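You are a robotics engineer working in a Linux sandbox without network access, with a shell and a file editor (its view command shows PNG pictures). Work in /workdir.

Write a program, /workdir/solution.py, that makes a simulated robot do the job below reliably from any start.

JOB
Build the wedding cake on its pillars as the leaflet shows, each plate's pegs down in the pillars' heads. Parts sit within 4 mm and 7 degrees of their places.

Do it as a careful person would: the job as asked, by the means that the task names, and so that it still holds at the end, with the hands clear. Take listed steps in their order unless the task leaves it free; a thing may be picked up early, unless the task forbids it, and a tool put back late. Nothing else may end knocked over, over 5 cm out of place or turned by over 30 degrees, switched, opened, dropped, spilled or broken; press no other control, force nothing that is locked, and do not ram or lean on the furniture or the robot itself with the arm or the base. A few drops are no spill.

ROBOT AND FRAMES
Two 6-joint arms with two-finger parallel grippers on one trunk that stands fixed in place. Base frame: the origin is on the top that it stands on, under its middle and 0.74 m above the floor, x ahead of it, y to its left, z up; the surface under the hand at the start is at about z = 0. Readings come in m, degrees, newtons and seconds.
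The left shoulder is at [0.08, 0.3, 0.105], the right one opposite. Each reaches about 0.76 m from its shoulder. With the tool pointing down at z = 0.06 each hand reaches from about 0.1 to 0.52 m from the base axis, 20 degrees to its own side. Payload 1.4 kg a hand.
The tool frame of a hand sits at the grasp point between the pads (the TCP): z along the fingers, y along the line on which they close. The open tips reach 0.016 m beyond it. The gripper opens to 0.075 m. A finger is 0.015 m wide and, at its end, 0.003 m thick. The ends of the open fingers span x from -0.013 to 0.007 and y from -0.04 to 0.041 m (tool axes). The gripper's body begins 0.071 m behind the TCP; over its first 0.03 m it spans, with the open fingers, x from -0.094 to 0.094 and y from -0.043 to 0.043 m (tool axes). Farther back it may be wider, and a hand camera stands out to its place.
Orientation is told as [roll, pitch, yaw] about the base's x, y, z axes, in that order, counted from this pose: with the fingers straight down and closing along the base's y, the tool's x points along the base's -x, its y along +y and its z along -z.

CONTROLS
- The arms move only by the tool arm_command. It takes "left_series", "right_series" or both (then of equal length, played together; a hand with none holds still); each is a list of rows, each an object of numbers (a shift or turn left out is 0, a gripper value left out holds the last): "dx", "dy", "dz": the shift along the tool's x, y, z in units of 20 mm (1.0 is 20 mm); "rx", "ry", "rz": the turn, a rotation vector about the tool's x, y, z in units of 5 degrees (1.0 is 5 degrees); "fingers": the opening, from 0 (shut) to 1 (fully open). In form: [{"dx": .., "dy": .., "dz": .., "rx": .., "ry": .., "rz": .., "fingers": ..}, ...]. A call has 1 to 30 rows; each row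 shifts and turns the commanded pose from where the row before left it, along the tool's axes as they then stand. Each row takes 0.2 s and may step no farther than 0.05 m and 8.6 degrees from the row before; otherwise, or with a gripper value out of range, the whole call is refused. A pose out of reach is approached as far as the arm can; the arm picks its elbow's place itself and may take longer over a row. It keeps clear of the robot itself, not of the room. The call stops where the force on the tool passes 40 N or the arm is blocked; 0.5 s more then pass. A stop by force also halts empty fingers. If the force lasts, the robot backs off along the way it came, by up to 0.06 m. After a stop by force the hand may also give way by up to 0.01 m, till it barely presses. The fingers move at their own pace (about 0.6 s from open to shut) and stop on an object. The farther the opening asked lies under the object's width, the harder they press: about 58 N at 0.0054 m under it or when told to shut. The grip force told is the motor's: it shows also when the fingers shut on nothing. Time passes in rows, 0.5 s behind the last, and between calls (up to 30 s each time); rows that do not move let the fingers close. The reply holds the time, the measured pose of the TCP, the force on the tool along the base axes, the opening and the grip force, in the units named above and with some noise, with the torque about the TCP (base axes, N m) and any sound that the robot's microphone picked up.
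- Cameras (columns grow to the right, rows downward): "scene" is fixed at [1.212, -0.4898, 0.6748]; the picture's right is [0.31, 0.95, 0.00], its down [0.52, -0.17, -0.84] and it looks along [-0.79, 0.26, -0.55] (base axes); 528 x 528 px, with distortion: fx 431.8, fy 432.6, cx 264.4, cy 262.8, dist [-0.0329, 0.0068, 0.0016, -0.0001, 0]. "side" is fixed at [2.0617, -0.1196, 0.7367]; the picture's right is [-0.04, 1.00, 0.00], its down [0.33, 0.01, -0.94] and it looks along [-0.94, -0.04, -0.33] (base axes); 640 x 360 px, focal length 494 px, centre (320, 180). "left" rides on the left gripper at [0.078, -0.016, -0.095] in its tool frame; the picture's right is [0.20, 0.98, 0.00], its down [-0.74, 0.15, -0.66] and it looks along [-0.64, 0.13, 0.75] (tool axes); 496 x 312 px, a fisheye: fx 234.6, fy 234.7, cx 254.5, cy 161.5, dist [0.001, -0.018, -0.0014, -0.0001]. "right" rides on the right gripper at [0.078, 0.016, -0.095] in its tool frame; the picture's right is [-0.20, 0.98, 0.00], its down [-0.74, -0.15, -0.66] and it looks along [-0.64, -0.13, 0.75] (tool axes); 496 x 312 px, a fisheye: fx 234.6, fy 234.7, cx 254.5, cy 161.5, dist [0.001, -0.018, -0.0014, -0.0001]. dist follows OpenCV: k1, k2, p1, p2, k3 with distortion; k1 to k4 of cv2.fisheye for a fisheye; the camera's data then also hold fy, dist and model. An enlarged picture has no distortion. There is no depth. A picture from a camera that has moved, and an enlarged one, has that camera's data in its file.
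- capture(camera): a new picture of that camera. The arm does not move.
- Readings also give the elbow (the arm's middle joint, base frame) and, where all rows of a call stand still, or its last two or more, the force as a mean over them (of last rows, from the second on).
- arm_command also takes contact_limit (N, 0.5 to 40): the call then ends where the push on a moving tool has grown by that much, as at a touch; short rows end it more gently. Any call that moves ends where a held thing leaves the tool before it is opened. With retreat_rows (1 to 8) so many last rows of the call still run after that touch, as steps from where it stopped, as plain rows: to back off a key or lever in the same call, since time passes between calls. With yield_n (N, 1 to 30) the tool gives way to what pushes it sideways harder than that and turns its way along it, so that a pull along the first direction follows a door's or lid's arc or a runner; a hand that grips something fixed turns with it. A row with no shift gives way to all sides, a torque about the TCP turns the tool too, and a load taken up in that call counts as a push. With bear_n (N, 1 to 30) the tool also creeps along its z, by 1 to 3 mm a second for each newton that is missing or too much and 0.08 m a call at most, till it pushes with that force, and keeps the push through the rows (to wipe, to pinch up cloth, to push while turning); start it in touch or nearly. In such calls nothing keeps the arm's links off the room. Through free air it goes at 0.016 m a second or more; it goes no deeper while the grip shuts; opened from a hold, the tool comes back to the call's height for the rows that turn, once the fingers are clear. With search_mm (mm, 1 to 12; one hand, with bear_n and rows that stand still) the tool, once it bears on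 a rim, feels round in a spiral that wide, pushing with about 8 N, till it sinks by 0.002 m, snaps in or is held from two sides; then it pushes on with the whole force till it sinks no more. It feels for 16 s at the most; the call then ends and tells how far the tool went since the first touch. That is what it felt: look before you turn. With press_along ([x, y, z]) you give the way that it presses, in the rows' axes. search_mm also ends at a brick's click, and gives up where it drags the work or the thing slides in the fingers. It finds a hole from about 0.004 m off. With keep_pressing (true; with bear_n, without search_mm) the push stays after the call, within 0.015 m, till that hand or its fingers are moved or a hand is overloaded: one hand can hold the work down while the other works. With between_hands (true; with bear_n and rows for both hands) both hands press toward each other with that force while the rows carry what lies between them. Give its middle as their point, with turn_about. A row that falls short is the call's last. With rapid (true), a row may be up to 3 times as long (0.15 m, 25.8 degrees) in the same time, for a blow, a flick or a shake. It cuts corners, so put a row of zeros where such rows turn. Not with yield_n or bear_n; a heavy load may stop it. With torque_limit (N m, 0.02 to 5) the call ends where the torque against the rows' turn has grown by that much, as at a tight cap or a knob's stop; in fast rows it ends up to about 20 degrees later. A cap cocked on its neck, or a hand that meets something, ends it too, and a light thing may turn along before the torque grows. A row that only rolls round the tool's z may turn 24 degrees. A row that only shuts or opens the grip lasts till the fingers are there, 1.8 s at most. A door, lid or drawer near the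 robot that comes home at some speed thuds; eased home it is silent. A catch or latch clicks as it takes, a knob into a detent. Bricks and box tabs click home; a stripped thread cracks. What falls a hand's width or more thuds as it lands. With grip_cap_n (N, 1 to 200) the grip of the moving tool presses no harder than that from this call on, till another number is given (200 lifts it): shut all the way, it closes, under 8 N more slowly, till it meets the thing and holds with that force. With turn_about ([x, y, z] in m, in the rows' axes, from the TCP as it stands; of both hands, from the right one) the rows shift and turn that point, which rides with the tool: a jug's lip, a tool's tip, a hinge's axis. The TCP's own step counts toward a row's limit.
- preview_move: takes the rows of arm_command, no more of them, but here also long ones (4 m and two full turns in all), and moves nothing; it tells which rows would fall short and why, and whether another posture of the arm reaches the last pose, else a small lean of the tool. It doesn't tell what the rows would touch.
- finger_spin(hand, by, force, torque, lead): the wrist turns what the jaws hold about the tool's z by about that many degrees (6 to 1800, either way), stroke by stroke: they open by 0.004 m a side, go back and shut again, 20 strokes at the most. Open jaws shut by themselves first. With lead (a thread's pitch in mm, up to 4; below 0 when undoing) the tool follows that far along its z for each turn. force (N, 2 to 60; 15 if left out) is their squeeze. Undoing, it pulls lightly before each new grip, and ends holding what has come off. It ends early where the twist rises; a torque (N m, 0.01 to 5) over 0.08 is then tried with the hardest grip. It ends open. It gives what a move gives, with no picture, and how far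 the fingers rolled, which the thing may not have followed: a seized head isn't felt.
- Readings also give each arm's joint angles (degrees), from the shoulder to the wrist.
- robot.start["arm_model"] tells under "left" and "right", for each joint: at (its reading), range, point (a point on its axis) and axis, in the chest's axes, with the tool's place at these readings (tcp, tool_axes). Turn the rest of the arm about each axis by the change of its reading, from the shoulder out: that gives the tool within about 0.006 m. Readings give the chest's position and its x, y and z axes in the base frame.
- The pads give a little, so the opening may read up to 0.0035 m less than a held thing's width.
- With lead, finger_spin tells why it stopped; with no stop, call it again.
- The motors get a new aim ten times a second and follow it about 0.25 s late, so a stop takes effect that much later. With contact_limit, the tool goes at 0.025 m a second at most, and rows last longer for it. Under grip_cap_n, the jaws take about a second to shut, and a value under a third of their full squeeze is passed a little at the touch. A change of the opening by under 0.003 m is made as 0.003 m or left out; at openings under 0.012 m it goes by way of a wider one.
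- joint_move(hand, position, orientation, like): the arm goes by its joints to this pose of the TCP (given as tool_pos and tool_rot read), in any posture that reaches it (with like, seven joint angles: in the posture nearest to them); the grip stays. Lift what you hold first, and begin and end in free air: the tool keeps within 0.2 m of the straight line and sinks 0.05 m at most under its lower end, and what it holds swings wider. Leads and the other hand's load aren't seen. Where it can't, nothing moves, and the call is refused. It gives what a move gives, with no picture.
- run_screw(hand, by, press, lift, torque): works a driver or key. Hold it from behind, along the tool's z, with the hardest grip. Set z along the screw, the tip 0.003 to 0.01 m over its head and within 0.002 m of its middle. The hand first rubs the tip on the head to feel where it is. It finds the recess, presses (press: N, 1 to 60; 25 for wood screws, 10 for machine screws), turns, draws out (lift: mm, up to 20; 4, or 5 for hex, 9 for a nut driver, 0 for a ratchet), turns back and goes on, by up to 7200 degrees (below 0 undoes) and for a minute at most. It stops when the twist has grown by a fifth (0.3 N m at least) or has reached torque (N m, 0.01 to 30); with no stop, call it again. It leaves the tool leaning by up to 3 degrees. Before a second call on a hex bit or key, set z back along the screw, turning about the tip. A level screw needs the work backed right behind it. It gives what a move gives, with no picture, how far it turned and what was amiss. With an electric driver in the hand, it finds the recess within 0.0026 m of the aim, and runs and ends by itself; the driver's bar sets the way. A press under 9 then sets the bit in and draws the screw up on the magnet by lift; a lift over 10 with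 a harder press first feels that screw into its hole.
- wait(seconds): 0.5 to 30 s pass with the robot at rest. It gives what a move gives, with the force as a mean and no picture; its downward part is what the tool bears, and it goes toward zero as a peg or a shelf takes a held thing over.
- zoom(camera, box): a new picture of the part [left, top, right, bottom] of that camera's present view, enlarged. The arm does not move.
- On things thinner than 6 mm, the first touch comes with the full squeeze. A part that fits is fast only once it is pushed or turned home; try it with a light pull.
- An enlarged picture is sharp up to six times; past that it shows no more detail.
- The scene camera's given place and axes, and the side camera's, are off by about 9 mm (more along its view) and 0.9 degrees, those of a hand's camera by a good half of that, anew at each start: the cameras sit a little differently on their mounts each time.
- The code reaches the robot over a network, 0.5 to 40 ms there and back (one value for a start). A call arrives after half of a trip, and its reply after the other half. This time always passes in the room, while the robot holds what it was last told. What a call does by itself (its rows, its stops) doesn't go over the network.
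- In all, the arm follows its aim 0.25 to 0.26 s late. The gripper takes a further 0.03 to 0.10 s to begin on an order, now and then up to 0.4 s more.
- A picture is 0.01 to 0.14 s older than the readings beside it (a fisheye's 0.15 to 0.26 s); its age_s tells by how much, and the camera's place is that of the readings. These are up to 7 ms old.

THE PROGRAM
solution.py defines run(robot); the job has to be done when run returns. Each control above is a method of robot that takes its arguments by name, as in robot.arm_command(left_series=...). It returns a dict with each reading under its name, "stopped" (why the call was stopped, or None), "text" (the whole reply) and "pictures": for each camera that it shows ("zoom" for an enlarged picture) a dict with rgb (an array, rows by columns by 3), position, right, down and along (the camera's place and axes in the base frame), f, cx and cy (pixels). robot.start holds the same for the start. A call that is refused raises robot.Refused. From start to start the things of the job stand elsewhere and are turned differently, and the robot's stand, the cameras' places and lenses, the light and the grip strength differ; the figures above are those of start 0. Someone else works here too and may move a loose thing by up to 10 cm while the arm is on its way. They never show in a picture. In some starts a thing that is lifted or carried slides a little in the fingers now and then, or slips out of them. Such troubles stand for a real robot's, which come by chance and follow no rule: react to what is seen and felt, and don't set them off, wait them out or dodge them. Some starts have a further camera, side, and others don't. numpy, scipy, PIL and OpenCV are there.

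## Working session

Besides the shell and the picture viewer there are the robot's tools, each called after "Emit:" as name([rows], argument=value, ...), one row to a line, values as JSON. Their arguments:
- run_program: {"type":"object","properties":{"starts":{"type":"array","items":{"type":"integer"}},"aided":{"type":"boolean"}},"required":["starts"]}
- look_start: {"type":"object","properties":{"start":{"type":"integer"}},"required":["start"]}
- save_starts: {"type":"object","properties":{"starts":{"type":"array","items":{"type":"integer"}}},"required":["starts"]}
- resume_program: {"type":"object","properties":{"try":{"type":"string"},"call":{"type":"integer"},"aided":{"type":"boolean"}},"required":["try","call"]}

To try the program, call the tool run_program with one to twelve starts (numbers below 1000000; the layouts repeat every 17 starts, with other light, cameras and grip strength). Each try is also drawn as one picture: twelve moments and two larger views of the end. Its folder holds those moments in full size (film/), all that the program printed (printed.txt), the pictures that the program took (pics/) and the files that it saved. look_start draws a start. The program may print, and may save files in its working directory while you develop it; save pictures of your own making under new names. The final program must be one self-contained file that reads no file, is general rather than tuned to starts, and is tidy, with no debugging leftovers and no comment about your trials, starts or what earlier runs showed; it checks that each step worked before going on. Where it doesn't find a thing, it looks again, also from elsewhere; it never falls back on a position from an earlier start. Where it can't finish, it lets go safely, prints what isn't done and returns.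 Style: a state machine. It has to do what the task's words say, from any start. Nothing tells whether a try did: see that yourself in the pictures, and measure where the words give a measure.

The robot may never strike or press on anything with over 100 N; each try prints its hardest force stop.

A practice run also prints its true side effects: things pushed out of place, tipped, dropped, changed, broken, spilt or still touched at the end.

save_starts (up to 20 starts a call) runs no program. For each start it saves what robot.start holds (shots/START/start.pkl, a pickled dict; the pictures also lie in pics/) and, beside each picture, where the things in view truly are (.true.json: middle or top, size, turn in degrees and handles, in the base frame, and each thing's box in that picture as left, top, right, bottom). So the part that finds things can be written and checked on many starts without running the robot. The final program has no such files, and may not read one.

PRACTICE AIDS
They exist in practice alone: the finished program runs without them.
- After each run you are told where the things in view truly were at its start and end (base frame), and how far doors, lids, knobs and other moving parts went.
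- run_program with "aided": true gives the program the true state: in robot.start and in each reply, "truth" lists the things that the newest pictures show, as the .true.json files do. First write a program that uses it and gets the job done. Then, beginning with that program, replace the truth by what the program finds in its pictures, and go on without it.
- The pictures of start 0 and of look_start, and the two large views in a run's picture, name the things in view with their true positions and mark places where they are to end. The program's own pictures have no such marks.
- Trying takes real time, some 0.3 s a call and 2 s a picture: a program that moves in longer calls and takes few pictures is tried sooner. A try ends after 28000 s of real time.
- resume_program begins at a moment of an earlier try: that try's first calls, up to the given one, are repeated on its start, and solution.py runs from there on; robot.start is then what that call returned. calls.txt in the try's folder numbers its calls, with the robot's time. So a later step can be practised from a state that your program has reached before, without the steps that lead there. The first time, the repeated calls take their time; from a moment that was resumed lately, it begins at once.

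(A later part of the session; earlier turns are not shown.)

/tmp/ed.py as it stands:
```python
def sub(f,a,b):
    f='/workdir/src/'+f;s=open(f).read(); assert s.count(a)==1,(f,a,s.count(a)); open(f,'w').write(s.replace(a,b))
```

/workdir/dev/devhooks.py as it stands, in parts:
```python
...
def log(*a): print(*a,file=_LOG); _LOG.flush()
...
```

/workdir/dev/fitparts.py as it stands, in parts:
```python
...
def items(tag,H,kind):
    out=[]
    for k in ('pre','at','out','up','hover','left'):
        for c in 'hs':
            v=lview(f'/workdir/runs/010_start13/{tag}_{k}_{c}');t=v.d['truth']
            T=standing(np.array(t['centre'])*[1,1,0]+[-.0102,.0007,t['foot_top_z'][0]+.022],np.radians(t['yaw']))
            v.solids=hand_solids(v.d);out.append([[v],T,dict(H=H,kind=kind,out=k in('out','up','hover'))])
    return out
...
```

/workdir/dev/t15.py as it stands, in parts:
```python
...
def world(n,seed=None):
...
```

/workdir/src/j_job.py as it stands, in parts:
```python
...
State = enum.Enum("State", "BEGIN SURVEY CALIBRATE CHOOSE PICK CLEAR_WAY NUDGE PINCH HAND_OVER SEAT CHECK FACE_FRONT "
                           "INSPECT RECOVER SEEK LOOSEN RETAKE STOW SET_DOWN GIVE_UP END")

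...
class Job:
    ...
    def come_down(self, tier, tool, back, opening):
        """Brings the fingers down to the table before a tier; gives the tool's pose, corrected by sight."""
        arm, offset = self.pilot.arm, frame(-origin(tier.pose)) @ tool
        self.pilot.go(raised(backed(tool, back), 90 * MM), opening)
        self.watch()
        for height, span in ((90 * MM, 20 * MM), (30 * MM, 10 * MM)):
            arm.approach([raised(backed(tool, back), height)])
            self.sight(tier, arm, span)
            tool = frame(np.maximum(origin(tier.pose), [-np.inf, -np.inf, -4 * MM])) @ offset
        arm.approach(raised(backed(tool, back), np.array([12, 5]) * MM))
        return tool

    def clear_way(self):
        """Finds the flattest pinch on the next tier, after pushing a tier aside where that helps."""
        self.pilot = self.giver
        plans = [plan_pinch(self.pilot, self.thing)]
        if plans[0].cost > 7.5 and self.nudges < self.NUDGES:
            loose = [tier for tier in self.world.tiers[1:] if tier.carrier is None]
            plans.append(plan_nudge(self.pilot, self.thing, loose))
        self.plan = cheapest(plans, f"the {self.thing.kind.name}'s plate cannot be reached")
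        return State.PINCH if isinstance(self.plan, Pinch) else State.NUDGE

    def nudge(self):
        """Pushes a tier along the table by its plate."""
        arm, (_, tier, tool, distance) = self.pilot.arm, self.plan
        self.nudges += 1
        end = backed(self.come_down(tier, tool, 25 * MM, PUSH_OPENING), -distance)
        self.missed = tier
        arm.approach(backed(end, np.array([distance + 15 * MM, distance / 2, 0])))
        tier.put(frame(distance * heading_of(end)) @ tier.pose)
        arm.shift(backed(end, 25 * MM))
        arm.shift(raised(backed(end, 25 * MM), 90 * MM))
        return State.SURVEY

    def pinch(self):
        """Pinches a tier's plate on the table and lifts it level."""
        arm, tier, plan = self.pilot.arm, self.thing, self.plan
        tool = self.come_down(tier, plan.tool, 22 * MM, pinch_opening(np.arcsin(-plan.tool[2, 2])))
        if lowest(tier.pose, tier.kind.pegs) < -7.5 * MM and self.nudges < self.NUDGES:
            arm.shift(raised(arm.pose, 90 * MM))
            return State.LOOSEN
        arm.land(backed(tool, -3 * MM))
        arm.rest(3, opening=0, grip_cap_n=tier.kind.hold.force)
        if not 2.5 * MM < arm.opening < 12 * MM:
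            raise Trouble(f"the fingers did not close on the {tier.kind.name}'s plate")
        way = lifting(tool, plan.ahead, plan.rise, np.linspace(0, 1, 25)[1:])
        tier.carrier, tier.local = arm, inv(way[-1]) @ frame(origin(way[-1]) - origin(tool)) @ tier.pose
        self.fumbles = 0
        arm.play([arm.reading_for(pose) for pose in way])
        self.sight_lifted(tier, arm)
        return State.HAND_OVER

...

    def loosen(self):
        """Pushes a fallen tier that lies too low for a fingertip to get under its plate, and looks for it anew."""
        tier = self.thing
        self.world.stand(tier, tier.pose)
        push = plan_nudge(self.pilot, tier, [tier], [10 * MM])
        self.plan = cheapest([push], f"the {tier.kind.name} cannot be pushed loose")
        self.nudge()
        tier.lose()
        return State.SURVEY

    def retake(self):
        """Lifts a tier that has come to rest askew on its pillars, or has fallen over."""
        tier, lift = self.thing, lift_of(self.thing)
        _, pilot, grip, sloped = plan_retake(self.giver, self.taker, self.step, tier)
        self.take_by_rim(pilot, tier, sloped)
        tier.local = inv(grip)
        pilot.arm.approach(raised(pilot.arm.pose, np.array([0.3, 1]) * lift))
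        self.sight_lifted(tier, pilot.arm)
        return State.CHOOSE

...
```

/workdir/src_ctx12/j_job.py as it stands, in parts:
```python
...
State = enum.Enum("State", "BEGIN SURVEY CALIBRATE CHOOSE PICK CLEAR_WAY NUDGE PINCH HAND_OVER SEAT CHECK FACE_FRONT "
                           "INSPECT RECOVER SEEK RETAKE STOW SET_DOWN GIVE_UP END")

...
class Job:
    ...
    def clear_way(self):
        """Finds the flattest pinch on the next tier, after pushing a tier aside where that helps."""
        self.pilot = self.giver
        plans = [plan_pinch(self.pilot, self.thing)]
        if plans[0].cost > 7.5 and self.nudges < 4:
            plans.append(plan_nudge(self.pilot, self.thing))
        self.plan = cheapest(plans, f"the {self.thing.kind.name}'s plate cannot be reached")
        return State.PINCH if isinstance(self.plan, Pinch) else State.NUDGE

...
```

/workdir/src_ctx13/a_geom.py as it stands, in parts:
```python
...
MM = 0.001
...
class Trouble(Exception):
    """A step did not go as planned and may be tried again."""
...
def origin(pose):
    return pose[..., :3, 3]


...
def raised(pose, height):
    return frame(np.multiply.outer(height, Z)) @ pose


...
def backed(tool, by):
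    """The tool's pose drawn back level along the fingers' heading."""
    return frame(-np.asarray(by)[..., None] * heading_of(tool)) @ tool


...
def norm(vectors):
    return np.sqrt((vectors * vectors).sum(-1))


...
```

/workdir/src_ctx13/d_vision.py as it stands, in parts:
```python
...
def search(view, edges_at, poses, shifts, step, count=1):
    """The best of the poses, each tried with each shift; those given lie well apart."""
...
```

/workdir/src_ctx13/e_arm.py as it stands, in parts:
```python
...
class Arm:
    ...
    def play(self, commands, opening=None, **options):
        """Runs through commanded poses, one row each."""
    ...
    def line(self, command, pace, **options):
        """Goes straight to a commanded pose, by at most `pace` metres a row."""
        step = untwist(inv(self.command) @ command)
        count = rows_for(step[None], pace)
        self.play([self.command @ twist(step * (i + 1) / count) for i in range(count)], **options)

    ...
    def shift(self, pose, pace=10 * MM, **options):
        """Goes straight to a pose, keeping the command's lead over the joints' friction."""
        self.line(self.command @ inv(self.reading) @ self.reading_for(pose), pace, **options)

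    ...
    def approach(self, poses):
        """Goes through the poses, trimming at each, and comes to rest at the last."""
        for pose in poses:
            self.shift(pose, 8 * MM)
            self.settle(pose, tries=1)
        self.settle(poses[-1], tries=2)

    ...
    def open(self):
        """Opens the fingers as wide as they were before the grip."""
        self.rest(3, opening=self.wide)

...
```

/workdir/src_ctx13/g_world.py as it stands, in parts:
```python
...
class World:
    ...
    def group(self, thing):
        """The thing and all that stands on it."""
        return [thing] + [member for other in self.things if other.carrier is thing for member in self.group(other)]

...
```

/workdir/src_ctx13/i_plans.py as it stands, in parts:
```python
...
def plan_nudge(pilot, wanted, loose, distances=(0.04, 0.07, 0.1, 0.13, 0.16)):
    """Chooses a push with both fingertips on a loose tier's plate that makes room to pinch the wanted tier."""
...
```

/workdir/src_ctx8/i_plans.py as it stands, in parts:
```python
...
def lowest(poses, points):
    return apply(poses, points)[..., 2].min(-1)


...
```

```bash
cd /workdir; cat src/e_arm.py; sed -n '/def withdraw/,/def lookouts/p' src/h_pilot.py
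```

```text
# ---------------------------------------------------------------- calibration

Sighting = namedtuple("Sighting", "joints camera seen target of_fingers weight")


def weight_of(found, floor):
    """Turns a fit's misfit into standard deviations; `floor` is the least error of its position."""
    covariance = inv(found.information + np.eye(6)) + np.diag([0.1 * DEG] * 3 + [floor] * 3) ** 2
    return np.linalg.cholesky(inv(covariance)).T


class Calibration:
    """The errors of an arm's readings: of its camera's mount, its foot, and its joints' zeros and sag."""

    MOUNT, FOOT, OFFSET, SAG = (slice(6 * i, 6 * i + 6) for i in range(4))
    SPREAD = np.r_[[0.008] * 3, [0.004] * 3, [0.015] * 6, [0.04] * 6, 1e-6, 0.001, 0.001, 0.005, 0.007, 1e-6]

    def __init__(self, kinematics):
        self.kinematics = kinematics
        self.errors = np.zeros(24)
        self.sightings = []

    @property
    def base(self):
        return frame(self.kinematics.foot) @ twist(self.errors[self.FOOT]) @ frame(-self.kinematics.foot)

    def bend(self, q):
        return self.errors[self.OFFSET] + self.errors[self.SAG] * self.kinematics.gravity(q)

    def tool(self, q):
        """The true poses of the tool at these joint readings."""
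        return self.base @ self.kinematics.forward(q + self.bend(q))

    def joints(self, pose):
        """The joint readings at which the tool truly has these poses; NaN where it is out of reach."""
        q = self.kinematics.inverse(inv(self.base) @ pose)
        known = np.nan_to_num(q)
        return q - self.bend(known - self.bend(known))

    def spheres(self, q):
        centres, radii = self.kinematics.spheres(q + self.bend(q))
        return apply(self.base, centres), radii

    def camera(self, stated, q):
        return self.tool(q) @ inv(self.kinematics.forward(q)) @ stated @ twist(self.errors[self.MOUNT])

    def add(self, view, found, target=None):
        """Notes how a thing with a known pose, or else the hand's own fingers, appeared in a view."""
        fingers = target is None
        self.sightings.append(Sighting(view.joints, view.stated, inv(view.pose) @ found.pose,
                                       np.eye(4) if fingers else target, fingers,
                                       weight_of(found, 0.1 * MM if fingers else 0.5 * MM)))
        noted = Sighting(*map(np.array, zip(*self.sightings)))

        def misfits(errors):
            self.errors = errors
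            targets = np.where(noted.of_fingers[:, None, None], self.tool(noted.joints), noted.target)
            misses = untwist(inv(self.camera(noted.camera, noted.joints) @ noted.seen) @ targets)
            return np.r_[(noted.weight @ misses[..., None]).ravel(), errors / self.SPREAD]

        self.errors = least_squares(misfits, self.errors, loss="soft_l1", f_scale=2, ftol=1e-4, x_scale=self.SPREAD).x


# ---------------------------------------------------------------- moving an arm

class Link:
    """Calls the robot and keeps its latest readings."""

    def __init__(self, robot):
        self.robot, self.reply = robot, robot.start

    def call(self, control, **arguments):
        try:
            self.reply = {**self.reply, **getattr(self.robot, control)(**arguments)}
        except self.robot.Refused as refusal:
            raise Trouble(f"{control} was refused: {refusal}") from None
        return self.reply


class Arm:
    """Moves one arm. The poses given to it are true ones; it keeps track of the commanded pose."""

    def __init__(self, link, side):
        start = link.robot.start
        self.link, self.side = link, side
        self.kinematics = Kinematics(start["arm_model"][side], np.array(start["chest position"]))
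        self.calibration = Calibration(self.kinematics)
        self.command, self.wide = self.reading, FULL_OPENING
        self.mount = inv(self.reading) @ stated_pose(start["pictures"][side])

    @property
    def reading(self):
        angles = Rotation.from_euler("xyz", self.link.reply[self.side + "_tool_rot"], degrees=True)
        return frame(self.link.reply[self.side + "_tool_pos"], angles.as_matrix()) @ turn(Y, np.pi)

    @property
    def joints(self):
        return self.kinematics.inverse(self.reading)

    @property
    def pose(self):
        return self.calibration.tool(self.joints)

    @property
    def opening(self):
        return self.link.reply[self.side + "_grip_width"]

    def holds(self, width=None):
        """Whether the shut fingers have met something, of this width if one is given."""
        return self.opening > 1 * MM and (width is None or abs(self.opening - width) < 6 * MM)

    def hand_solids(self):
        pose = self.pose
        return [solid.moved(pose) for solid in finger_solids(self.opening) + [RAIL]]

    def solids(self):
        return self.hand_solids() + [Balls(*self.calibration.spheres(self.joints)), self.kinematics.turret]

    def slack(self, poses):
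        return self.kinematics.slack(self.calibration.joints(poses))

    def reading_for(self, pose):
        if self.slack(pose) < -3 * DEG:
            raise Trouble(f"a pose is out of the {self.side} arm's reach")
        return self.kinematics.forward(self.calibration.joints(pose))

    def play(self, commands, opening=None, **options):
        """Runs through commanded poses, one row each."""
        for first in range(0, len(commands), 30):
            rows = []
            for pose in commands[first:first + 30]:
                step = untwist(inv(self.command) @ pose)
                values = np.r_[step[:3] / (5 * DEG), step[3:] / (20 * MM)]
                rows.append(dict(zip(("rx", "ry", "rz", "dx", "dy", "dz"), map(float, values))))
                self.command = pose
            if opening is not None:
                rows[0]["fingers"] = float(min(opening / FULL_OPENING, 1))
                self.wide = opening or self.wide
            reply = self.link.call("arm_command", **{self.side + "_series": rows}, **options)
            if reply["stopped"] or "out of reach" in reply["text"]:
                self.link.call("wait", seconds=0.5)
                self.command = self.reading
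                raise Trouble(f"the {self.side} arm stopped: {reply['stopped'] or 'out of reach'}")

    def rest(self, rows=1, opening=None, **options):
        self.play([self.command] * rows, opening, **options)

    def line(self, command, pace, **options):
        """Goes straight to a commanded pose, by at most `pace` metres a row."""
        step = untwist(inv(self.command) @ command)
        count = rows_for(step[None], pace)
        self.play([self.command @ twist(step * (i + 1) / count) for i in range(count)], **options)

    def swing(self, stops, pace, **options):
        """Goes through sets of joint angles, with all joints turning evenly between them."""
        commands = []
        for start, end in zip([self.kinematics.inverse(self.command), *stops], stops):
            path = self.kinematics.forward(np.linspace(start, end, 41))
            count = rows_for(untwist(inv(path[:-1]) @ path[1:]), pace)
            commands += list(self.kinematics.forward(np.linspace(start, end, count + 1)[1:]))
        self.play(commands, **options)

    def shift(self, pose, pace=10 * MM, **options):
        """Goes straight to a pose, keeping the command's lead over the joints' friction."""
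        self.line(self.command @ inv(self.reading) @ self.reading_for(pose), pace, **options)

    def settle(self, pose, tries=4, tolerance=0.6 * MM):
        """Trims the command until the tool rests at the pose."""
        wanted = self.reading_for(pose)
        for _ in range(tries):
            miss = untwist(inv(self.reading) @ wanted)
            if norm(miss[3:]) < tolerance and norm(miss[:3]) < 0.7 * DEG:
                break
            self.line(self.command @ twist(miss * np.repeat([0.7, 0.9], 3)), 10 * MM)

    def approach(self, poses):
        """Goes through the poses, trimming at each, and comes to rest at the last."""
        for pose in poses:
            self.shift(pose, 8 * MM)
            self.settle(pose, tries=1)
        self.settle(poses[-1], tries=2)

    def lower(self, poses):
        """Lets a load down through the poses, and stops before it would be pressed on anything."""
        for pose in poses:
            self.shift(pose, 5 * MM)
            if origin(self.pose)[2] - origin(pose)[2] > 4.5 * MM:
                raise Trouble("the peg does not go in")
            self.settle(pose, tries=1)

    def land(self, pose):
        """Feels for the table, glides just above it so as not to jam, and sets the fingertip down at the pose."""
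        hovering = self.command
        self.shift(raised(self.pose, -10 * MM), 3 * MM)
        pose = raised(pose, origin(self.pose)[2] - origin(pose)[2])
        self.line(hovering, 5 * MM)
        self.approach(raised(backed(pose, np.array([20, 12, 4]) * MM), 2.5 * MM))
        self.shift(raised(pose, -2.5 * MM), 3 * MM)
        self.shift(frame((origin(pose) - origin(self.pose)) * [1, 1, 0]) @ self.pose, 3 * MM)

    def open(self):
        """Opens the fingers as wide as they were before the grip."""
        self.rest(3, opening=self.wide)

    def relax(self, in_place=False):
        """Stops bearing a load that rests on something. To leave one that can slide in place,
        the command keeps its lead to the side."""
        lead = (origin(self.command) - origin(self.reading)) * [1, 1, 0] * in_place
        self.line(frame(lead) @ self.reading, 3 * MM)


def rows_for(steps, pace):
    most = max(norm(steps[:, 3:]).max() / pace, norm(steps[:, :3]).max() / min(5 * pace, 7 * DEG))
    return int(len(steps) * most) + 1
    def withdraw(self, back):
        """Takes a hand that is close to something back, if it is empty, and up into free air."""
        arm = self.arm
        if not self.load():
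            arm.open()
        if self.gaps(arm.joints, [World.TABLE] + self.obstacles(), arm.opening) < 20 * MM:
            behind = backed(arm.pose, 0 if self.load() else back)
            for pose in raised(behind, np.array([0, 0.02, 0.04, 0.06])):
                if arm.slack(pose) > 0:
                    arm.shift(pose)

    def lookouts(self, centre, count):
```

```bash
cd /workdir; ls runs | tr '\n' ' '; python3 - <<'E'
import glob,re,collections
import numpy as np
pat=re.compile(r'play(\d+).*?(left|right) t ([\d.]+) p \[(.*?)\] read-cmd \[(.*?)\] \[(.*?)\] F \[(.*?)\]')
rows=[]
for f in sorted(glob.glob('runs/*/log.txt')):
    n=int(f.split('/')[1][:3])
    if n<12: continue
    st=''
    for l in open(f,errors='ignore'):
        if l.startswith('=='): st=l.split()[1]
        m=pat.search(l)
        if m:
            d=np.array(m.group(5).split(),float);F=np.array(m.group(7).split(','),float)
            rows.append((f.split('/')[1],st,float(m.group(3)),np.linalg.norm(d),np.linalg.norm(F),d))
print(len(rows),len({r[0] for r in rows}))
by=collections.defaultdict(list)
for r in rows: by[r[1]].append(r[3])
for k,v in by.items(): print(k,len(v),np.percentile(v,[50,99,99.9,100]).round(1))
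seen=collections.Counter()
for r in rows:
    if r[3]>22:
        seen[r[0],r[1]]+=1
        if seen[r[0],r[1]]<=2: print(r[0],r[1],r[2],round(r[3],1),round(r[4],1),r[5])
E
```

```text
002_start13 003_start11 004_start0 005_start16 006_start16 007_start16 007_start3 008_start0 008_start12 008_start13 009_start12 010_start13 011_start13 012_start13 013_start0 013_start1 013_start12 013_start16 013_start2 013_start9 014_start9 015_start0 015_start1 015_start11 015_start13 015_start16 015_start3 016_start0 016_start12 016_start13 016_start16 016_start3 016_start5 017_start17 017_start18 017_start19 017_start20 017_start21 017_start22 017_start23 017_start24 017_start25 017_start26 017_start27 017_start28 018_start34 018_start35 018_start36 018_start37 018_start38 018_start39 018_start40 018_start41 018_start42 018_start43 018_start44 018_start45 019_start46 019_start47 019_start48 019_start49 019_start50 019_start51 019_start52 019_start53 019_start54 019_start55 019_start56 019_start57 020_start46 021_start46 021_start58 021_start59 021_start60 021_start61 021_start62 021_start64 022_start59 022_start64 022_start70 022_start72 022_start77 022_start78 022_start79 023_start70 023_start77 023_start79 024_start1000 024_start1001 024_start1002 024_start1003 024_start1004 024_start1005 024_start1006 024_start1007 024_start1008 024_start1009 024_start1010 024_start1011 025_start1000 026_start85 026_start88 026_start89 026_start97 026_start99 027_start1012 027_start1013 027_start1014 027_start1015 027_start1016 027_start1017 027_start1018 027_start1019 027_start1020 028_start1017 029_start1017 030_start1017 031_start1017 032_start1017 033_start1017 034_start1017 035_start1017 036_start1017 037_start1017 038_start1021 038_start1022 038_start1023 038_start1024 038_start1025 038_start1026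 038_start1027 038_start1028 038_start1029 038_start1030 038_start1031 038_start1032 039_start1017 40461 81
begin 318 [1.3 3.6 3.9 3.9]
calibrate 2582 [1.2 3.5 5.5 6.6]
pick 10153 [ 1.9  5.7  9.7 23.4]
seat 11603 [ 2.  19.  22.9 24.5]
check 707 [ 1.8  6.  13.4 13.6]
survey 2689 [ 2.6 22.3 29.9 35.9]
pinch 5153 [ 2.3 27.  33.3 39.5]
hand_over 2519 [ 2.  19.5 24.  24.9]
recover 634 [ 1.9 17.4 23.4 23.4]
nudge 1265 [ 2.   5.5 48.7 74.1]
clear_way 201 [ 1.9 19.3 25.7 27.2]
face_front 1032 [ 1.8 15.6 16.4 16.6]
set_down 201 [ 3.2 31.  32.5 32.8]
seek 1148 [ 2.3 20.1 26.3 26.9]
give_up 38 [ 2.  14.3 15.5 15.7]
retake 106 [2.9 8.2 8.3 8.3]
stow 109 [3.1 4.2 4.6 4.7]
 3 [1.9 1.9 1.9 1.9]
015_start0 pinch 105.4 22.7 3.7 [11.8 -2.6 19.2]
015_start0 pinch 350.1 25.3 2.8 [ -3.2  -0.8 -25.1]
015_start1 pinch 138.7 25.7 3.7 [10.4 -3.6 23.2]
015_start1 pinch 545.3 24.8 6.7 [ -2.2  -0.4 -24.7]
015_start11 pinch 111.3 25.0 3.4 [10.3 -2.8 22.6]
015_start11 pinch 389.5 25.5 7.7 [ -4.9   0.5 -25. ]
015_start13 pinch 388.2 23.8 14.0 [ 1.   8.8 22.1]
015_start13 pinch 389.0 29.4 15.5 [ 1.1 11.2 27.2]
015_start3 pinch 149.2 25.5 5.6 [ 8.5 -3.1 23.8]
015_start3 pinch 413.9 23.1 0.8 [ -1.1  -0.9 -23.1]
016_start0 survey 221.9 24.8 5.0 [ 8.7 -2.2 23.1]
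016_start0 survey 329.9 29.6 7.8 [10.1 -3.5 27.6]
016_start12 survey 548.1 35.9 6.1 [30.3 18.6 -4.7]
016_start12 survey 550.9 35.9 2.7 [30.  19.1 -4.8]
016_start13 clear_way 185.3 27.2 3.4 [ 9.7  0.3 25.4]
016_start13 survey 354.0 25.9 5.7 [10.  -0.1 23.9]
016_start13 survey 520.2 26.7 6.4 [ 8.7 -1.4 25.2]
016_start16 survey 355.0 27.8 4.2 [10.8 -3.5 25.4]
016_start16 survey 357.2 22.7 2.6 [10.4 -4.6 19.6]
016_start3 survey 347.7 30.4 6.1 [14.2  0.2 26.9]
017_start17 pinch 424.8 31.5 5.0 [15.9 -3.1 27. ]
017_start17 pinch 685.6 32.4 4.3 [12.9 -3.4 29.5]
017_start18 pinch 423.7 32.1 4.7 [16.4 -2.2 27.5]
017_start18 pinch 429.2 22.0 3.3 [ -0.8  -0.4 -22. ]
017_start19 pinch 812.9 26.0 5.3 [ 9.3 -2.9 24.1]
017_start20 pinch 416.7 24.6 3.8 [12.2 -0.4 21.4]
017_start20 pinch 695.9 25.7 4.7 [10.9 -2.  23.2]
017_start21 pinch 428.3 28.5 2.4 [13.8 -4.6 24.5]
017_start21 pinch 433.7 27.0 1.8 [ -1.4   0.2 -27. ]
017_start22 hand_over 405.3 22.4 7.4 [  1.5  -0.1 -22.3]
017_start22 hand_over 406.0 22.0 4.4 [  1.4  -0.1 -22. ]
017_start22 pinch 698.7 31.2 3.4 [12.3 -5.4 28.2]
017_start23 pinch 435.1 25.5 2.7 [10.  -3.4 23.2]
017_start23 pinch 440.6 25.0 2.0 [ -3.   -0.6 -24.8]
017_start24 seat 480.8 22.2 8.5 [  1.4  -1.7 -22.1]
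017_start24 seat 487.9 22.1 5.0 [  1.8  -0.5 -22. ]
017_start25 seat 459.9 22.8 6.4 [  0.7  -2.4 -22.7]
017_start25 pinch 685.5 28.9 5.2 [14.9 -2.3 24.7]
017_start26 pinch 481.0 27.0 4.4 [11.9 -2.1 24.1]
017_start26 pinch 746.4 24.3 8.7 [ 0.9 -5.  23.8]
017_start27 pinch 402.4 33.5 4.5 [12.7 -2.6 30.9]
017_start27 pinch 407.9 23.6 5.8 [ -2.7   0.5 -23.4]
017_start28 pinch 402.4 23.6 3.9 [10.3  1.1 21.2]
017_start28 pinch 655.6 26.2 5.1 [11.9 -1.5 23.3]
018_start34 pinch 450.9 29.2 5.1 [13.2 -2.8 25.9]
018_start34 pinch 727.0 25.5 5.0 [11.5 -1.8 22.7]
018_start35 pinch 498.0 26.2 4.8 [10.6 -5.4 23.3]
018_start35 pinch 765.1 25.2 3.9 [ 7.5 -5.8 23.4]
018_start35 hand_over 798.0 24.9 11.0 [  0.6   0.6 -24.9]
018_start35 set_down 821.0 30.9 13.1 [ -4.7   6.9 -29.8]
018_start35 set_down 822.0 29.2 9.9 [ -4.2   6.8 -28.1]
018_start36 seek 352.5 23.2 5.8 [ 16.7 -14.6  -6.8]
018_start36 seek 353.2 23.1 2.7 [ 16.6 -14.6  -6.8]
018_start37 pinch 515.0 23.3 4.7 [ 8.9  0.7 21.5]
018_start37 pinch 850.6 24.1 4.6 [ 7.2  2.1 22.9]
018_start39 pinch 511.8 24.2 6.0 [ 7.3 -5.3 22.5]
018_start39 pinch 858.5 30.5 4.2 [12.1 -7.4 27. ]
018_start40 pinch 445.4 30.0 2.5 [15.2 -2.1 25.8]
018_start40 pinch 450.8 29.1 7.8 [ -0.8  -0.3 -29.1]
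018_start40 hand_over 464.2 24.4 2.5 [  2.2  -1.3 -24.3]
018_start40 hand_over 465.0 24.5 3.2 [  2.   -1.3 -24.4]
018_start41 pinch 439.5 27.2 4.8 [10.9 -3.9 24.6]
018_start41 pinch 445.0 23.4 2.9 [  0.1  -2.8 -23.2]
018_start42 pinch 812.5 26.5 4.2 [ 9.8 -3.5 24.4]
018_start43 pinch 527.7 30.4 4.5 [12.8 -2.  27.5]
018_start43 pinch 805.3 29.3 7.0 [12.3 -0.2 26.6]
018_start45 seek 589.8 23.1 2.9 [ -8.2 -16.3 -14.1]
018_start45 seek 590.5 23.0 3.2 [ -8.1 -16.2 -14.2]
019_start46 seat 425.7 23.5 2.1 [ -0.8   1.2 -23.5]
019_start46 seat 426.8 22.1 2.0 [  1.    0.3 -22.1]
019_start46 pinch 676.1 26.7 4.5 [10.6 -6.4 23.6]
019_start47 pinch 417.4 29.6 4.4 [10.6 -2.9 27.5]
019_start47 pinch 692.6 29.1 5.4 [ 8.4 -6.5 27.1]
019_start48 pinch 466.0 32.4 4.3 [15.5 -2.9 28.3]
019_start51 pinch 414.1 27.4 6.4 [13.6 -1.8 23.7]
019_start51 pinch 661.9 27.5 3.3 [13.8 -2.6 23.7]
019_start52 pinch 424.0 26.9 3.8 [13.1 -2.2 23.4]
019_start52 pinch 429.4 22.9 3.1 [ -1.5   0.  -22.9]
019_start53 pinch 426.9 28.5 4.3 [12.6 -1.9 25.5]
019_start53 pinch 677.7 26.4 5.7 [ 9.4 -0.9 24.6]
019_start54 pinch 419.7 26.0 4.5 [10.7  0.9 23.7]
019_start54 pinch 677.2 24.6 5.5 [11.  -0.7 22. ]
019_start55 pinch 401.5 31.4 3.4 [13.6 -4.  28. ]
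019_start55 pinch 406.8 26.8 5.2 [ -2.7  -1.2 -26.6]
019_start56 pinch 741.2 27.5 3.6 [11.7 -2.7 24.7]
019_start57 pinch 440.7 31.8 2.5 [14.4 -3.2 28.2]
019_start57 pinch 446.2 25.7 4.2 [ -2.6   0.8 -25.6]
019_start57 hand_over 455.7 23.5 4.0 [  0.8   0.2 -23.5]
019_start57 hand_over 456.5 23.2 3.4 [  0.9   0.2 -23.2]
021_start46 seat 428.8 22.1 1.4 [ -0.8   1.2 -22.1]
021_start46 pinch 698.9 26.0 2.3 [10.3 -6.  23.1]
021_start58 pinch 434.2 27.3 3.5 [12.4 -0.5 24.3]
021_start58 pinch 438.7 23.1 2.7 [ -2.2   0.2 -23. ]
021_start59 pinch 685.8 26.7 4.8 [12.1 -7.6 22.6]
021_start60 pinch 436.2 26.7 3.9 [12.6 -2.4 23.4]
021_start60 pinch 700.0 25.7 5.0 [12.1 -1.3 22.6]
021_start61 pinch 428.8 29.2 3.4 [12.7 -2.6 26.2]
021_start61 pinch 434.2 25.8 2.6 [ -2.    1.2 -25.7]
021_start61 hand_over 490.3 22.2 3.7 [ -0.3   1.4 -22.2]
021_start61 hand_over 491.0 22.2 3.2 [ -0.3   1.3 -22.2]
021_start62 pinch 427.1 22.7 3.2 [10.4 -1.8 20.1]
021_start62 pinch 702.3 23.5 4.6 [11.1 -2.9 20.5]
021_start64 seat 466.7 24.1 3.0 [ -1.9   0.7 -24. ]
021_start64 seat 467.8 22.7 1.0 [ -0.8  -0.2 -22.7]
021_start64 pinch 685.9 22.5 5.4 [ 7.4 -3.8 20.9]
022_start59 pinch 386.4 22.3 7.5 [ 5.9  4.4 21. ]
022_start59 pinch 683.7 26.3 4.8 [13.9 -4.1 21.9]
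022_start64 pinch 402.8 25.7 3.3 [ 9.6 -2.9 23.7]
022_start64 pinch 673.5 26.0 6.4 [ 6.7 -6.4 24.3]
022_start72 pinch 723.1 34.5 3.8 [15.6 -2.9 30.6]
022_start72 pinch 728.5 25.5 3.2 [ -2.1   1.1 -25.4]
022_start77 pinch 484.2 30.9 5.5 [12.7 -1.3 28.1]
022_start77 pinch 747.0 24.8 7.0 [11.1  0.  22.2]
022_start78 pinch 481.0 30.3 3.2 [13.6 -1.3 27. ]
022_start78 pinch 486.4 23.3 10.0 [ -1.1   2.3 -23.2]
022_start79 pinch 533.5 29.1 4.1 [13.8 -3.5 25.4]
022_start79 pinch 885.0 29.8 5.5 [13.2 -4.6 26.3]
023_start70 pinch 915.0 24.8 4.6 [12.9 -1.7 21.1]
023_start70 pinch 920.4 23.5 4.7 [  0.9  -0.  -23.5]
023_start77 pinch 587.6 30.3 3.6 [13.5 -2.9 27. ]
023_start77 pinch 858.4 26.2 5.1 [10.5 -2.9 23.8]
023_start79 pinch 575.1 27.2 4.4 [11.1 -5.2 24.3]
023_start79 pinch 908.8 25.2 5.2 [10.5 -4.5 22.5]
025_start1000 pinch 411.0 28.4 3.5 [13.7 -0.7 24.9]
025_start1000 pinch 416.5 23.7 4.8 [ -2.9   1.7 -23.5]
026_start85 pick 689.3 23.4 16.4 [-21.6   4.5   7.7]
026_start85 pick 690.0 23.4 16.0 [-21.6   4.5   7.7]
026_start85 recover 691.5 23.4 15.9 [-21.6   4.5   7.7]
026_start85 recover 692.2 23.4 14.8 [-21.6   4.5   7.7]
026_start88 pinch 409.5 27.1 5.4 [11.6 -2.  24.4]
026_start88 pinch 663.0 25.1 5.6 [ 8.2 -3.2 23.5]
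026_start89 pinch 549.9 35.7 6.0 [14.2 -3.8 32.5]
026_start89 pinch 555.3 24.0 2.1 [ -4.8  -0.3 -23.5]
026_start97 seat 406.6 22.0 1.3 [ -0.3  -1.  -22. ]
026_start97 seat 414.8 22.1 1.6 [  0.5  -0.8 -22.1]
026_start97 pinch 667.7 24.4 7.0 [10.7 -3.3 21.7]
026_start99 pinch 351.6 30.1 3.6 [13.8 -4.3 26.4]
026_start99 pinch 620.2 28.9 5.4 [12.  -4.5 25.9]
039_start1017 nudge 680.1 35.2 21.2 [-34.6  -5.7   3.4]
039_start1017 nudge 681.2 53.5 24.2 [-52.6  -9.8   1.1]
```

```bash
cd /workdir; python3 - <<'E'
import glob,re,collections
import numpy as np
pat=re.compile(r'\d+_(pinch|nudge)_(middle|top)_tier_right s=([\d.]+) .*?\[(.*?)\] yaw .*? lean ([\d.]+) d .*TRUE \[(.*?)\] yaw .*? tilt (\d+)')
rows=[]
for f in sorted(glob.glob('runs/*/log.txt')):
    n=int(f.split('/')[1][:3])
    if n<17: continue
    for l in open(f,errors='ignore'):
        m=pat.search(l)
        if m:
            p=np.array(m.group(4).split(),float);e=np.array(m.group(6).split(),float)
            if p[2]<15 and float(m.group(3))>.5: rows.append((f.split('/')[1],m.group(1),m.group(2),p[2],float(m.group(5)),e[2],int(m.group(7))))
N=[r for r in rows if '1017' not in r[0]]
for k in('middle','top'):
    R=6.5 if k=='middle' else 4
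    z=np.array([r[3] for r in N if r[2]==k]);print(k,len(z),z.mean().round(2),z.std().round(2),np.sort(z)[:10],np.sort(z)[-4:])
print(sorted(N,key=lambda r:r[3])[:8])
print([ (r[3],r[4]) for r in rows if '1017' in r[0]][:30])
pat=re.compile(r'play(\d+).*?(left|right) t ([\d.]+) p \[(.*?)\] read-cmd \[(.*?)\] \[(.*?)\] F \[(.*?)\]')
v=[]
for f in sorted(glob.glob('runs/*/log.txt')):
    if int(f.split('/')[1][:3])<13 or '1017' in f: continue
    st=''
    for l in open(f,errors='ignore'):
        if l.startswith('=='): st=l.split()[1]
        m=pat.search(l)
        if m and st=='nudge': v.append(np.linalg.norm(np.array(m.group(5).split(),float)))
print(len(v),np.sort(v)[-8:].round(1))
E
grep -n "def lowest" -A5 src/*.py; sed -n '/^class Tier/,/def /p' src/c_things.py; sed -n 25,45p src/c_things.py
```

```text
middle 88 0.44 1.75 [-7.1 -6.8 -3.1 -2.3 -2.1 -1.7 -1.7 -1.6 -1.3 -1.2] [3.  3.  3.4 3.4]
top 183 -0.9 3.81 [-11.7 -11.7 -11.6 -11.6 -11.5 -11.5 -11.5 -11.5 -11.4 -11.4] [2.4 2.8 3.  3.1]
[('021_start59', 'pinch', 'top', np.float64(-11.7), 0.18, np.float64(0.0), 0), ('021_start59', 'pinch', 'top', np.float64(-11.7), 0.16, np.float64(0.0), 0), ('021_start64', 'pinch', 'top', np.float64(-11.6), 0.24, np.float64(0.0), 0), ('021_start64', 'pinch', 'top', np.float64(-11.6), 0.22, np.float64(0.0), 0), ('021_start59', 'pinch', 'top', np.float64(-11.5), 0.18, np.float64(0.0), 0), ('021_start59', 'pinch', 'top', np.float64(-11.5), 0.15, np.float64(1.0), 0), ('021_start64', 'pinch', 'top', np.float64(-11.5), 0.19, np.float64(0.0), 0), ('021_start64', 'pinch', 'top', np.float64(-11.5), 0.19, np.float64(0.0), 0)]
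[(np.float64(-10.5), 0.39), (np.float64(-10.9), 0.36), (np.float64(-10.3), 0.34), (np.float64(-10.3), 0.35), (np.float64(-10.8), 0.35), (np.float64(-10.4), 0.31), (np.float64(-10.6), 0.35), (np.float64(-10.7), 0.32), (np.float64(-10.7), 0.38), (np.float64(-10.5), 0.41), (np.float64(-10.5), 0.34), (np.float64(-10.5), 0.35), (np.float64(-10.5), 0.37), (np.float64(-10.7), 0.44), (np.float64(-10.5), 0.34), (np.float64(-10.5), 0.35), (np.float64(-10.6), 0.36), (np.float64(-10.8), 0.34), (np.float64(-10.6), 0.34), (np.float64(-10.9), 0.37), (np.float64(-10.9), 0.4), (np.float64(-10.7), 0.39), (np.float64(-10.2), 0.41), (np.float64(-10.4), 0.38), (np.float64(-10.4), 0.39), (np.float64(-10.6), 0.39), (np.float64(-10.8), 0.39), (np.float64(-11.0), 0.4), (np.float64(-10.3), 0.4), (np.float64(-10.6), 0.39)]
1242 [5.4 5.6 5.6 5.7 5.7 5.9 5.9 6.3]
src/a_geom.py:93:def lowest(poses, points):
src/a_geom.py-94-    return apply(poses, points)[..., 2].min(-1)
src/a_geom.py-95-
src/a_geom.py-96-
src/a_geom.py-97-def heading_of(tool):
src/a_geom.py-98-    return unit(tool[..., :3, 2] * [1, 1, 0])
class Tier:
    """A cake on its plate. The origin is below the middle, on the level that the tier stands on.
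    Its pegs sink in by `depth`, and the fingers come off it when drawn back by `clear_off`."""

    symmetry, depth, clear_off = 120 * DEG, 11 * MM, 50 * MM

    def __init__(self, name, radius, height, ribbon, plate, under, deck, sockets, pegs):
    """A cake on its plate. The origin is below the middle, on the level that the tier stands on.
    Its pegs sink in by `depth`, and the fingers come off it when drawn back by `clear_off`."""

    symmetry, depth, clear_off = 120 * DEG, 11 * MM, 50 * MM

    def __init__(self, name, radius, height, ribbon, plate, under, deck, sockets, pegs):
        self.name, self.radius, self.height, self.ribbon = name, radius, height, ribbon
        self.plate, self.under, self.deck, self.sockets, self.pegs = plate, under, deck, sockets, pegs
        self.body = [post(radius, deck, height), post(plate, under, deck)]
        self.core = [post(radius - 2 * MM, deck, height - 2 * MM), post(radius + 4 * MM, deck, deck + 5 * MM),
                     post(plate - 2 * MM, under + 1 * MM, deck - 1 * MM)]
        self.feet = [post(5 * MM, 0, under, peg) for peg in pegs]
        self.middle, self.reach = height / 2 * Z, plate + 15 * MM
        self.hold = Hold((under + deck) / 2, radius + 18.5 * MM, deck - under, 24 * MM, 200)
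        self.likeness = self.symmetry if len(sockets) > 1 else self.symmetry / 2    # as seen from above
        leans = turn(X, np.array([np.pi, np.arctan2(height - deck, radius - plate)]))
        self.overturned, self.sidelong = raised(leans, -lowest(leans, np.r_[self.body[0].rims(), self.body[1].rims()]))

    def outline(self, eye):
        """The edges that look the same however the tier is turned."""
        sketch = Sketch(eye)
```

```bash
cd /workdir; python3 - <<'E'
import glob,re,collections
import numpy as np
pat=re.compile(r'\d+_(pinch|nudge)_(middle|top)_tier_right s=([\d.]+) .*?\[(.*?)\] yaw .*? lean ([\d.]+) d .*TRUE \[(.*?)\] yaw .*? tilt (\d+)')
c=collections.defaultdict(list);ok=[]
for f in sorted(glob.glob('runs/*/log.txt')):
    n=int(f.split('/')[1][:3])
    if n<15 or '1017' in f: continue
    for l in open(f,errors='ignore'):
        m=pat.search(l)
        if m:
            p=np.array(m.group(4).split(),float);e=np.array(m.group(6).split(),float)
            if p[2]<15 and float(m.group(3))>.5:
                if p[2]<-3.5: c[f.split('/')[1],m.group(2)].append((float(p[2]),float(m.group(5)),float(e[2]),int(m.group(7))))
                else: ok.append(p[2])
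for k,v in c.items(): print(k,len(v),v[:3])
print(len(ok),np.mean(ok),np.std(ok),np.sort(ok)[:8])
E
for r in 021_start59 021_start64; do echo == $r; cat runs/$r/printed.txt | uniq -c | head -20; grep -n "truth moved top" runs/$r/log.txt | cut -c1-170 | tail -8; done
```

```text
('015_start13', 'middle') 8 [(-10.5, 0.18, 1.0, 0), (-11.5, 0.28, 0.0, 0), (-10.8, 0.18, 1.0, 0)]
('021_start58', 'middle') 2 [(-6.8, 0.16, -0.0, 0), (-7.1, 0.21, -1.0, 0)]
('021_start59', 'top') 11 [(-11.5, 0.18, 0.0, 0), (-11.3, 0.14, 1.0, 0), (-11.2, 0.25, 1.0, 0)]
('021_start64', 'top') 10 [(-11.4, 0.23, 1.0, 0), (-11.4, 0.2, 1.0, 0), (-11.4, 0.24, 1.0, 0)]
360 0.5344444444444444 1.0592619140085873 [-3.1 -2.7 -2.3 -2.3 -2.2 -2.1 -2.  -1.8]
== 021_start59
      1 Trouble in PINCH: injected drop.
      2 Trouble in PINCH: the top tier is not where it was.
      1 Trouble in NUDGE: the top tier is not where it was.
      2 Trouble in PINCH: the top tier is not where it was.
      2 Trouble in NUDGE: the top tier is not where it was.
      3 Trouble in PINCH: the top tier is not where it was.
      1 Not done: top tier, heart topper.
625:   ## truth moved top cake tier (array([ 0.452, -0.443,  0.031]), 146.0) -> [ 0.476 -0.451  0.031] 145.0 tilt 0 t 644.2
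628:   ## truth moved top cake tier (array([ 0.477, -0.451,  0.031]), 145.0) -> [ 0.496 -0.457  0.031] 145.0 tilt 0 t 646.1
673:   ## truth moved top cake tier (array([ 0.502, -0.457,  0.031]), 146.0) -> [ 0.516 -0.465  0.04 ] 148.0 tilt 23 t 685.8
== 021_start64
      1 Trouble in NUDGE: the top tier has been moved.
      1 Trouble in PINCH: injected drop.
      1 Trouble in SEAT: injected drop.
     10 Trouble in PINCH: the top tier is not where it was.
      1 Not done: top tier, heart topper.
354:   ## truth moved top cake tier (array([ 0.426, -0.36 ,  0.031]), 136.0) -> [ 0.414 -0.408  0.031] 135.0 tilt 0 t 369.8
356:   ## truth moved top cake tier (array([ 0.414, -0.408,  0.031]), 135.0) -> [ 0.412 -0.413  0.031] 136.0 tilt 0 t 369.8
358:   ## truth moved top cake tier (array([ 0.412, -0.413,  0.031]), 136.0) -> [ 0.41  -0.42   0.031] 136.0 tilt 0 t 369.8
686:   ## truth moved top cake tier (array([ 0.414, -0.422,  0.031]), 136.0) -> [ 0.422 -0.432  0.036] 134.0 tilt 13 t 685.9
```

```bash
cd /workdir; python3 - <<'E'
import glob,re,collections
import numpy as np
pat=re.compile(r'play(\d+).*?(left|right) t ([\d.]+) p \[(.*?)\] read-cmd \[(.*?)\] \[(.*?)\] F \[(.*?)\]')
by=collections.defaultdict(list)
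for f in sorted(glob.glob('runs/*/log.txt')):
    if int(f.split('/')[1][:3])<15 or '1017' in f: continue
    st='';last={}
    for l in open(f,errors='ignore'):
        if l.startswith('=='): st=l.split()[1]
        m=pat.search(l)
        if m:
            d=np.array(m.group(5).split(),float);s=m.group(2)
            if s in last: by[st].append((float(np.linalg.norm((d-last[s])[:2]).round(1)),f.split('/')[1],m.group(3),int(m.group(1))))
            last[s]=d
for k,v in by.items():
    v.sort(reverse=True);print(k,len(v),v[:3], 'short plays:',[x for x in v if x[3]<20][:2])
E
```

```text
begin 142 [(3.9, '022_start78', '3.7', 8), (3.4, '016_start16', '3.4', 8), (3.3, '017_start26', '3.5', 8)] short plays: [(3.9, '022_start78', '3.7', 8), (3.4, '016_start16', '3.4', 8)]
calibrate 2242 [(6.4, '017_start23', '113.6', 16), (5.3, '018_start35', '201.5', 17), (4.9, '015_start16', '44.9', 10)] short plays: [(6.4, '017_start23', '113.6', 16), (5.3, '018_start35', '201.5', 17)]
pinch 4657 [(19.3, '026_start89', '555.3', 24), (18.1, '022_start72', '728.5', 24), (17.6, '019_start48', '471.4', 24)] short plays: [(16.6, '021_start59', '690.2', 19), (16.2, '022_start64', '405.6', 11)]
survey 2518 [(22.7, '016_start12', '548.1', 13), (20.6, '016_start12', '554.0', 12), (18.7, '018_start36', '339.7', 13)] short plays: [(22.7, '016_start12', '548.1', 13), (20.6, '016_start12', '554.0', 12)]
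recover 574 [(17.0, '016_start12', '539.2', 3), (16.7, '016_start12', '461.5', 3), (13.6, '026_start85', '694.2', 3)] short plays: [(17.0, '016_start12', '539.2', 3), (16.7, '016_start12', '461.5', 3)]
nudge 1242 [(5.2, '021_start60', '381.7', 10), (5.1, '018_start42', '755.8', 11), (4.9, '018_start34', '388.7', 10)] short plays: [(5.2, '021_start60', '381.7', 10), (5.1, '018_start42', '755.8', 11)]
clear_way 201 [(7.5, '016_start13', '185.3', 3), (6.6, '016_start16', '192.4', 3), (6.4, '016_start12', '149.5', 3)] short plays: [(7.5, '016_start13', '185.3', 3), (6.6, '016_start16', '192.4', 3)]
pick 9665 [(8.1, '018_start44', '434.7', 6), (7.4, '023_start79', '263.8', 6), (7.4, '017_start23', '570.6', 16)] short plays: [(8.1, '018_start44', '434.7', 6), (7.4, '023_start79', '263.8', 6)]
seat 10836 [(4.9, '021_start58', '723.3', 3), (4.7, '022_start59', '922.9', 27), (3.9, '021_start58', '651.9', 28)] short plays: [(4.9, '021_start58', '723.3', 3), (3.8, '021_start58', '667.0', 3)]
check 666 [(6.2, '019_start57', '195.9', 9), (5.7, '019_start57', '193.3', 20), (4.3, '018_start43', '1129.3', 11)] short plays: [(6.2, '019_start57', '195.9', 9), (4.3, '018_start43', '1129.3', 11)]
hand_over 2387 [(8.9, '018_start35', '523.7', 22), (7.5, '018_start35', '784.4', 23), (6.5, '018_start35', '894.5', 20)] short plays: [(6.3, '022_start64', '422.2', 10), (4.9, '018_start42', '523.0', 19)]
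face_front 1032 [(5.5, '019_start54', '847.6', 18), (4.7, '018_start42', '1000.7', 19), (3.9, '019_start52', '822.9', 18)] short plays: [(5.5, '019_start54', '847.6', 18), (4.7, '018_start42', '1000.7', 19)]
set_down 199 [(8.2, '018_start35', '821.0', 8), (6.9, '018_start35', '829.8', 11), (4.9, '018_start35', '831.2', 3)] short plays: [(8.2, '018_start35', '821.0', 8), (6.9, '018_start35', '829.8', 11)]
seek 1148 [(19.3, '018_start36', '413.5', 23), (17.5, '018_start45', '596.7', 17), (16.7, '018_start45', '584.2', 12)] short plays: [(17.5, '018_start45', '596.7', 17), (16.7, '018_start45', '584.2', 12)]
give_up 32 [(1.5, '021_start59', '940.1', 3), (1.5, '021_start59', '939.0', 2), (1.3, '021_start59', '941.3', 3)] short plays: [(1.5, '021_start59', '940.1', 3), (1.5, '021_start59', '939.0', 2)]
retake 106 [(4.0, '022_start59', '716.4', 21), (2.9, '022_start72', '1176.0', 17), (2.9, '022_start72', '1065.0', 5)] short plays: [(2.9, '022_start72', '1176.0', 17), (2.9, '022_start72', '1065.0', 5)]
stow 109 [(4.4, '026_start99', '742.6', 38), (3.7, '022_start79', '652.3', 35), (3.5, '023_start77', '984.5', 35)] short plays: [(2.1, '022_start59', '877.0', 2), (1.9, '022_start79', '672.0', 2)]
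```

```bash
cd /workdir; cp src_ctx12/i_plans.py /tmp/i12.py; diff src_ctx12/i_plans.py src/i_plans.py; cp src_ctx12/i_plans.py src/i_plans.py; python3 - <<'E'
exec(open('/tmp/ed.py').read())
sub('j_job.py','SEEK LOOSEN RETAKE','SEEK RETAKE')
sub('j_job.py','''            loose = [tier for tier in self.world.tiers[1:] if tier.carrier is None]
            plans.append(plan_nudge(self.pilot, self.thing, loose))''','''            plans.append(plan_nudge(self.pilot, self.thing))''')
sub('j_job.py','''        if lowest(tier.pose, tier.kind.pegs) < -7.5 * MM and self.nudges < self.NUDGES:
            arm.shift(raised(arm.pose, 90 * MM))
            return State.LOOSEN
''','')
s=open('/workdir/src/j_job.py').read()
a=s.index('    def loosen(self):');b=s.index('    def retake(self):')
open('/workdir/src/j_job.py','w').write(s[:a]+s[b:])
sub('j_job.py','''        arm.approach(raised(backed(tool, back), np.array([12, 5]) * MM))
        return tool''','''        if lowest(tier.pose, tier.kind.pegs) < -8 * MM:
            raise Trouble(f"the {tier.kind.name} lies too low for a fingertip to get under its plate")
        arm.approach(raised(backed(tool, back), np.array([12, 5]) * MM))
        return tool''')
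sub('j_job.py','''        arm.approach(backed(end, np.array([distance + 15 * MM, distance / 2, 0])))''','''        arm.approach(backed(end, np.linspace(distance + 15 * MM, 0, 2 + int(distance / (25 * MM)))))''')
sub('e_arm.py','''        """Goes through the poses, trimming at each, and comes to rest at the last."""
        for pose in poses:
            self.shift(pose, 8 * MM)
''','''        """Goes through the poses, trimming at each, and comes to rest at the last; backs off if it is held up."""
        for pose in poses:
            before = self.command
            self.shift(pose, 8 * MM)
            if norm((origin(self.pose) - origin(pose))[:2]) > 18 * MM:
                self.line(before, 8 * MM)
                raise Trouble(f"the {self.side} hand is held up")
''')
E
diff -r src_ctx12 src | grep -v pycache; dev/mk.sh trace mid
```

```text
144,145c144,145
< def plan_nudge(pilot, wanted):
<     """Chooses a push with both fingertips on some tier's plate that makes room to pinch the wanted tier."""
---
> def plan_nudge(pilot, wanted, loose, distances=(0.04, 0.07, 0.1, 0.13, 0.16)):
>     """Chooses a push with both fingertips on a loose tier's plate that makes room to pinch the wanted tier."""
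147,149c147
<     loose = [tier for tier in world.tiers[1:] if tier.carrier is None]
<     distances, headings = (0.04, 0.07, 0.1, 0.13, 0.16), np.arange(-120, 121, 15) * DEG
<     for distance, thing, heading in itertools.product(distances, loose, headings):
---
>     for distance, thing, heading in itertools.product(distances, loose, np.arange(-120, 121, 15) * DEG):
diff -r src_ctx12/e_arm.py src/e_arm.py
179c179
<         """Goes through the poses, trimming at each, and comes to rest at the last."""
---
>         """Goes through the poses, trimming at each, and comes to rest at the last; backs off if it is held up."""
180a181
>             before = self.command
181a183,185
>             if norm((origin(self.pose) - origin(pose))[:2]) > 18 * MM:
>                 self.line(before, 8 * MM)
>                 raise Trouble(f"the {self.side} hand is held up")
diff -r src_ctx12/j_job.py src/j_job.py
15a16
>     NUDGES = 4          # pushes on tiers in one step
239a241,242
>         if lowest(tier.pose, tier.kind.pegs) < -8 * MM:
>             raise Trouble(f"the {tier.kind.name} lies too low for a fingertip to get under its plate")
247c250
<         if plans[0].cost > 7.5 and self.nudges < 4:
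---
>         if plans[0].cost > 7.5 and self.nudges < self.NUDGES:
258c261
<         arm.approach(backed(end, np.array([distance + 15 * MM, distance / 2, 0])))
---
>         arm.approach(backed(end, np.linspace(distance + 15 * MM, 0, 2 + int(distance / (25 * MM)))))
354c357
<         self.insert(self.step.carrier, seat)
---
>         self.insert(self.step.carrier, self.centred(seat) if self.pilot.has_tier() else seat)
355a359,364
> 
>     def centred(self, seat):
>         """Uses the play of a tier's pegs to bring it nearer to the cake's axis, aiming a little long."""
>         below = self.step.carrier.local if self.step.carrier.carrier else np.eye(4)
>         astray = np.clip(origin(below) * [1, 1, 0], -2 * MM, 2 * MM) @ below[:3, :3]
>         return frame(0.8 * MM * heading_of(seat @ inv(self.thing.local)) - 0.7 * astray) @ seat
```

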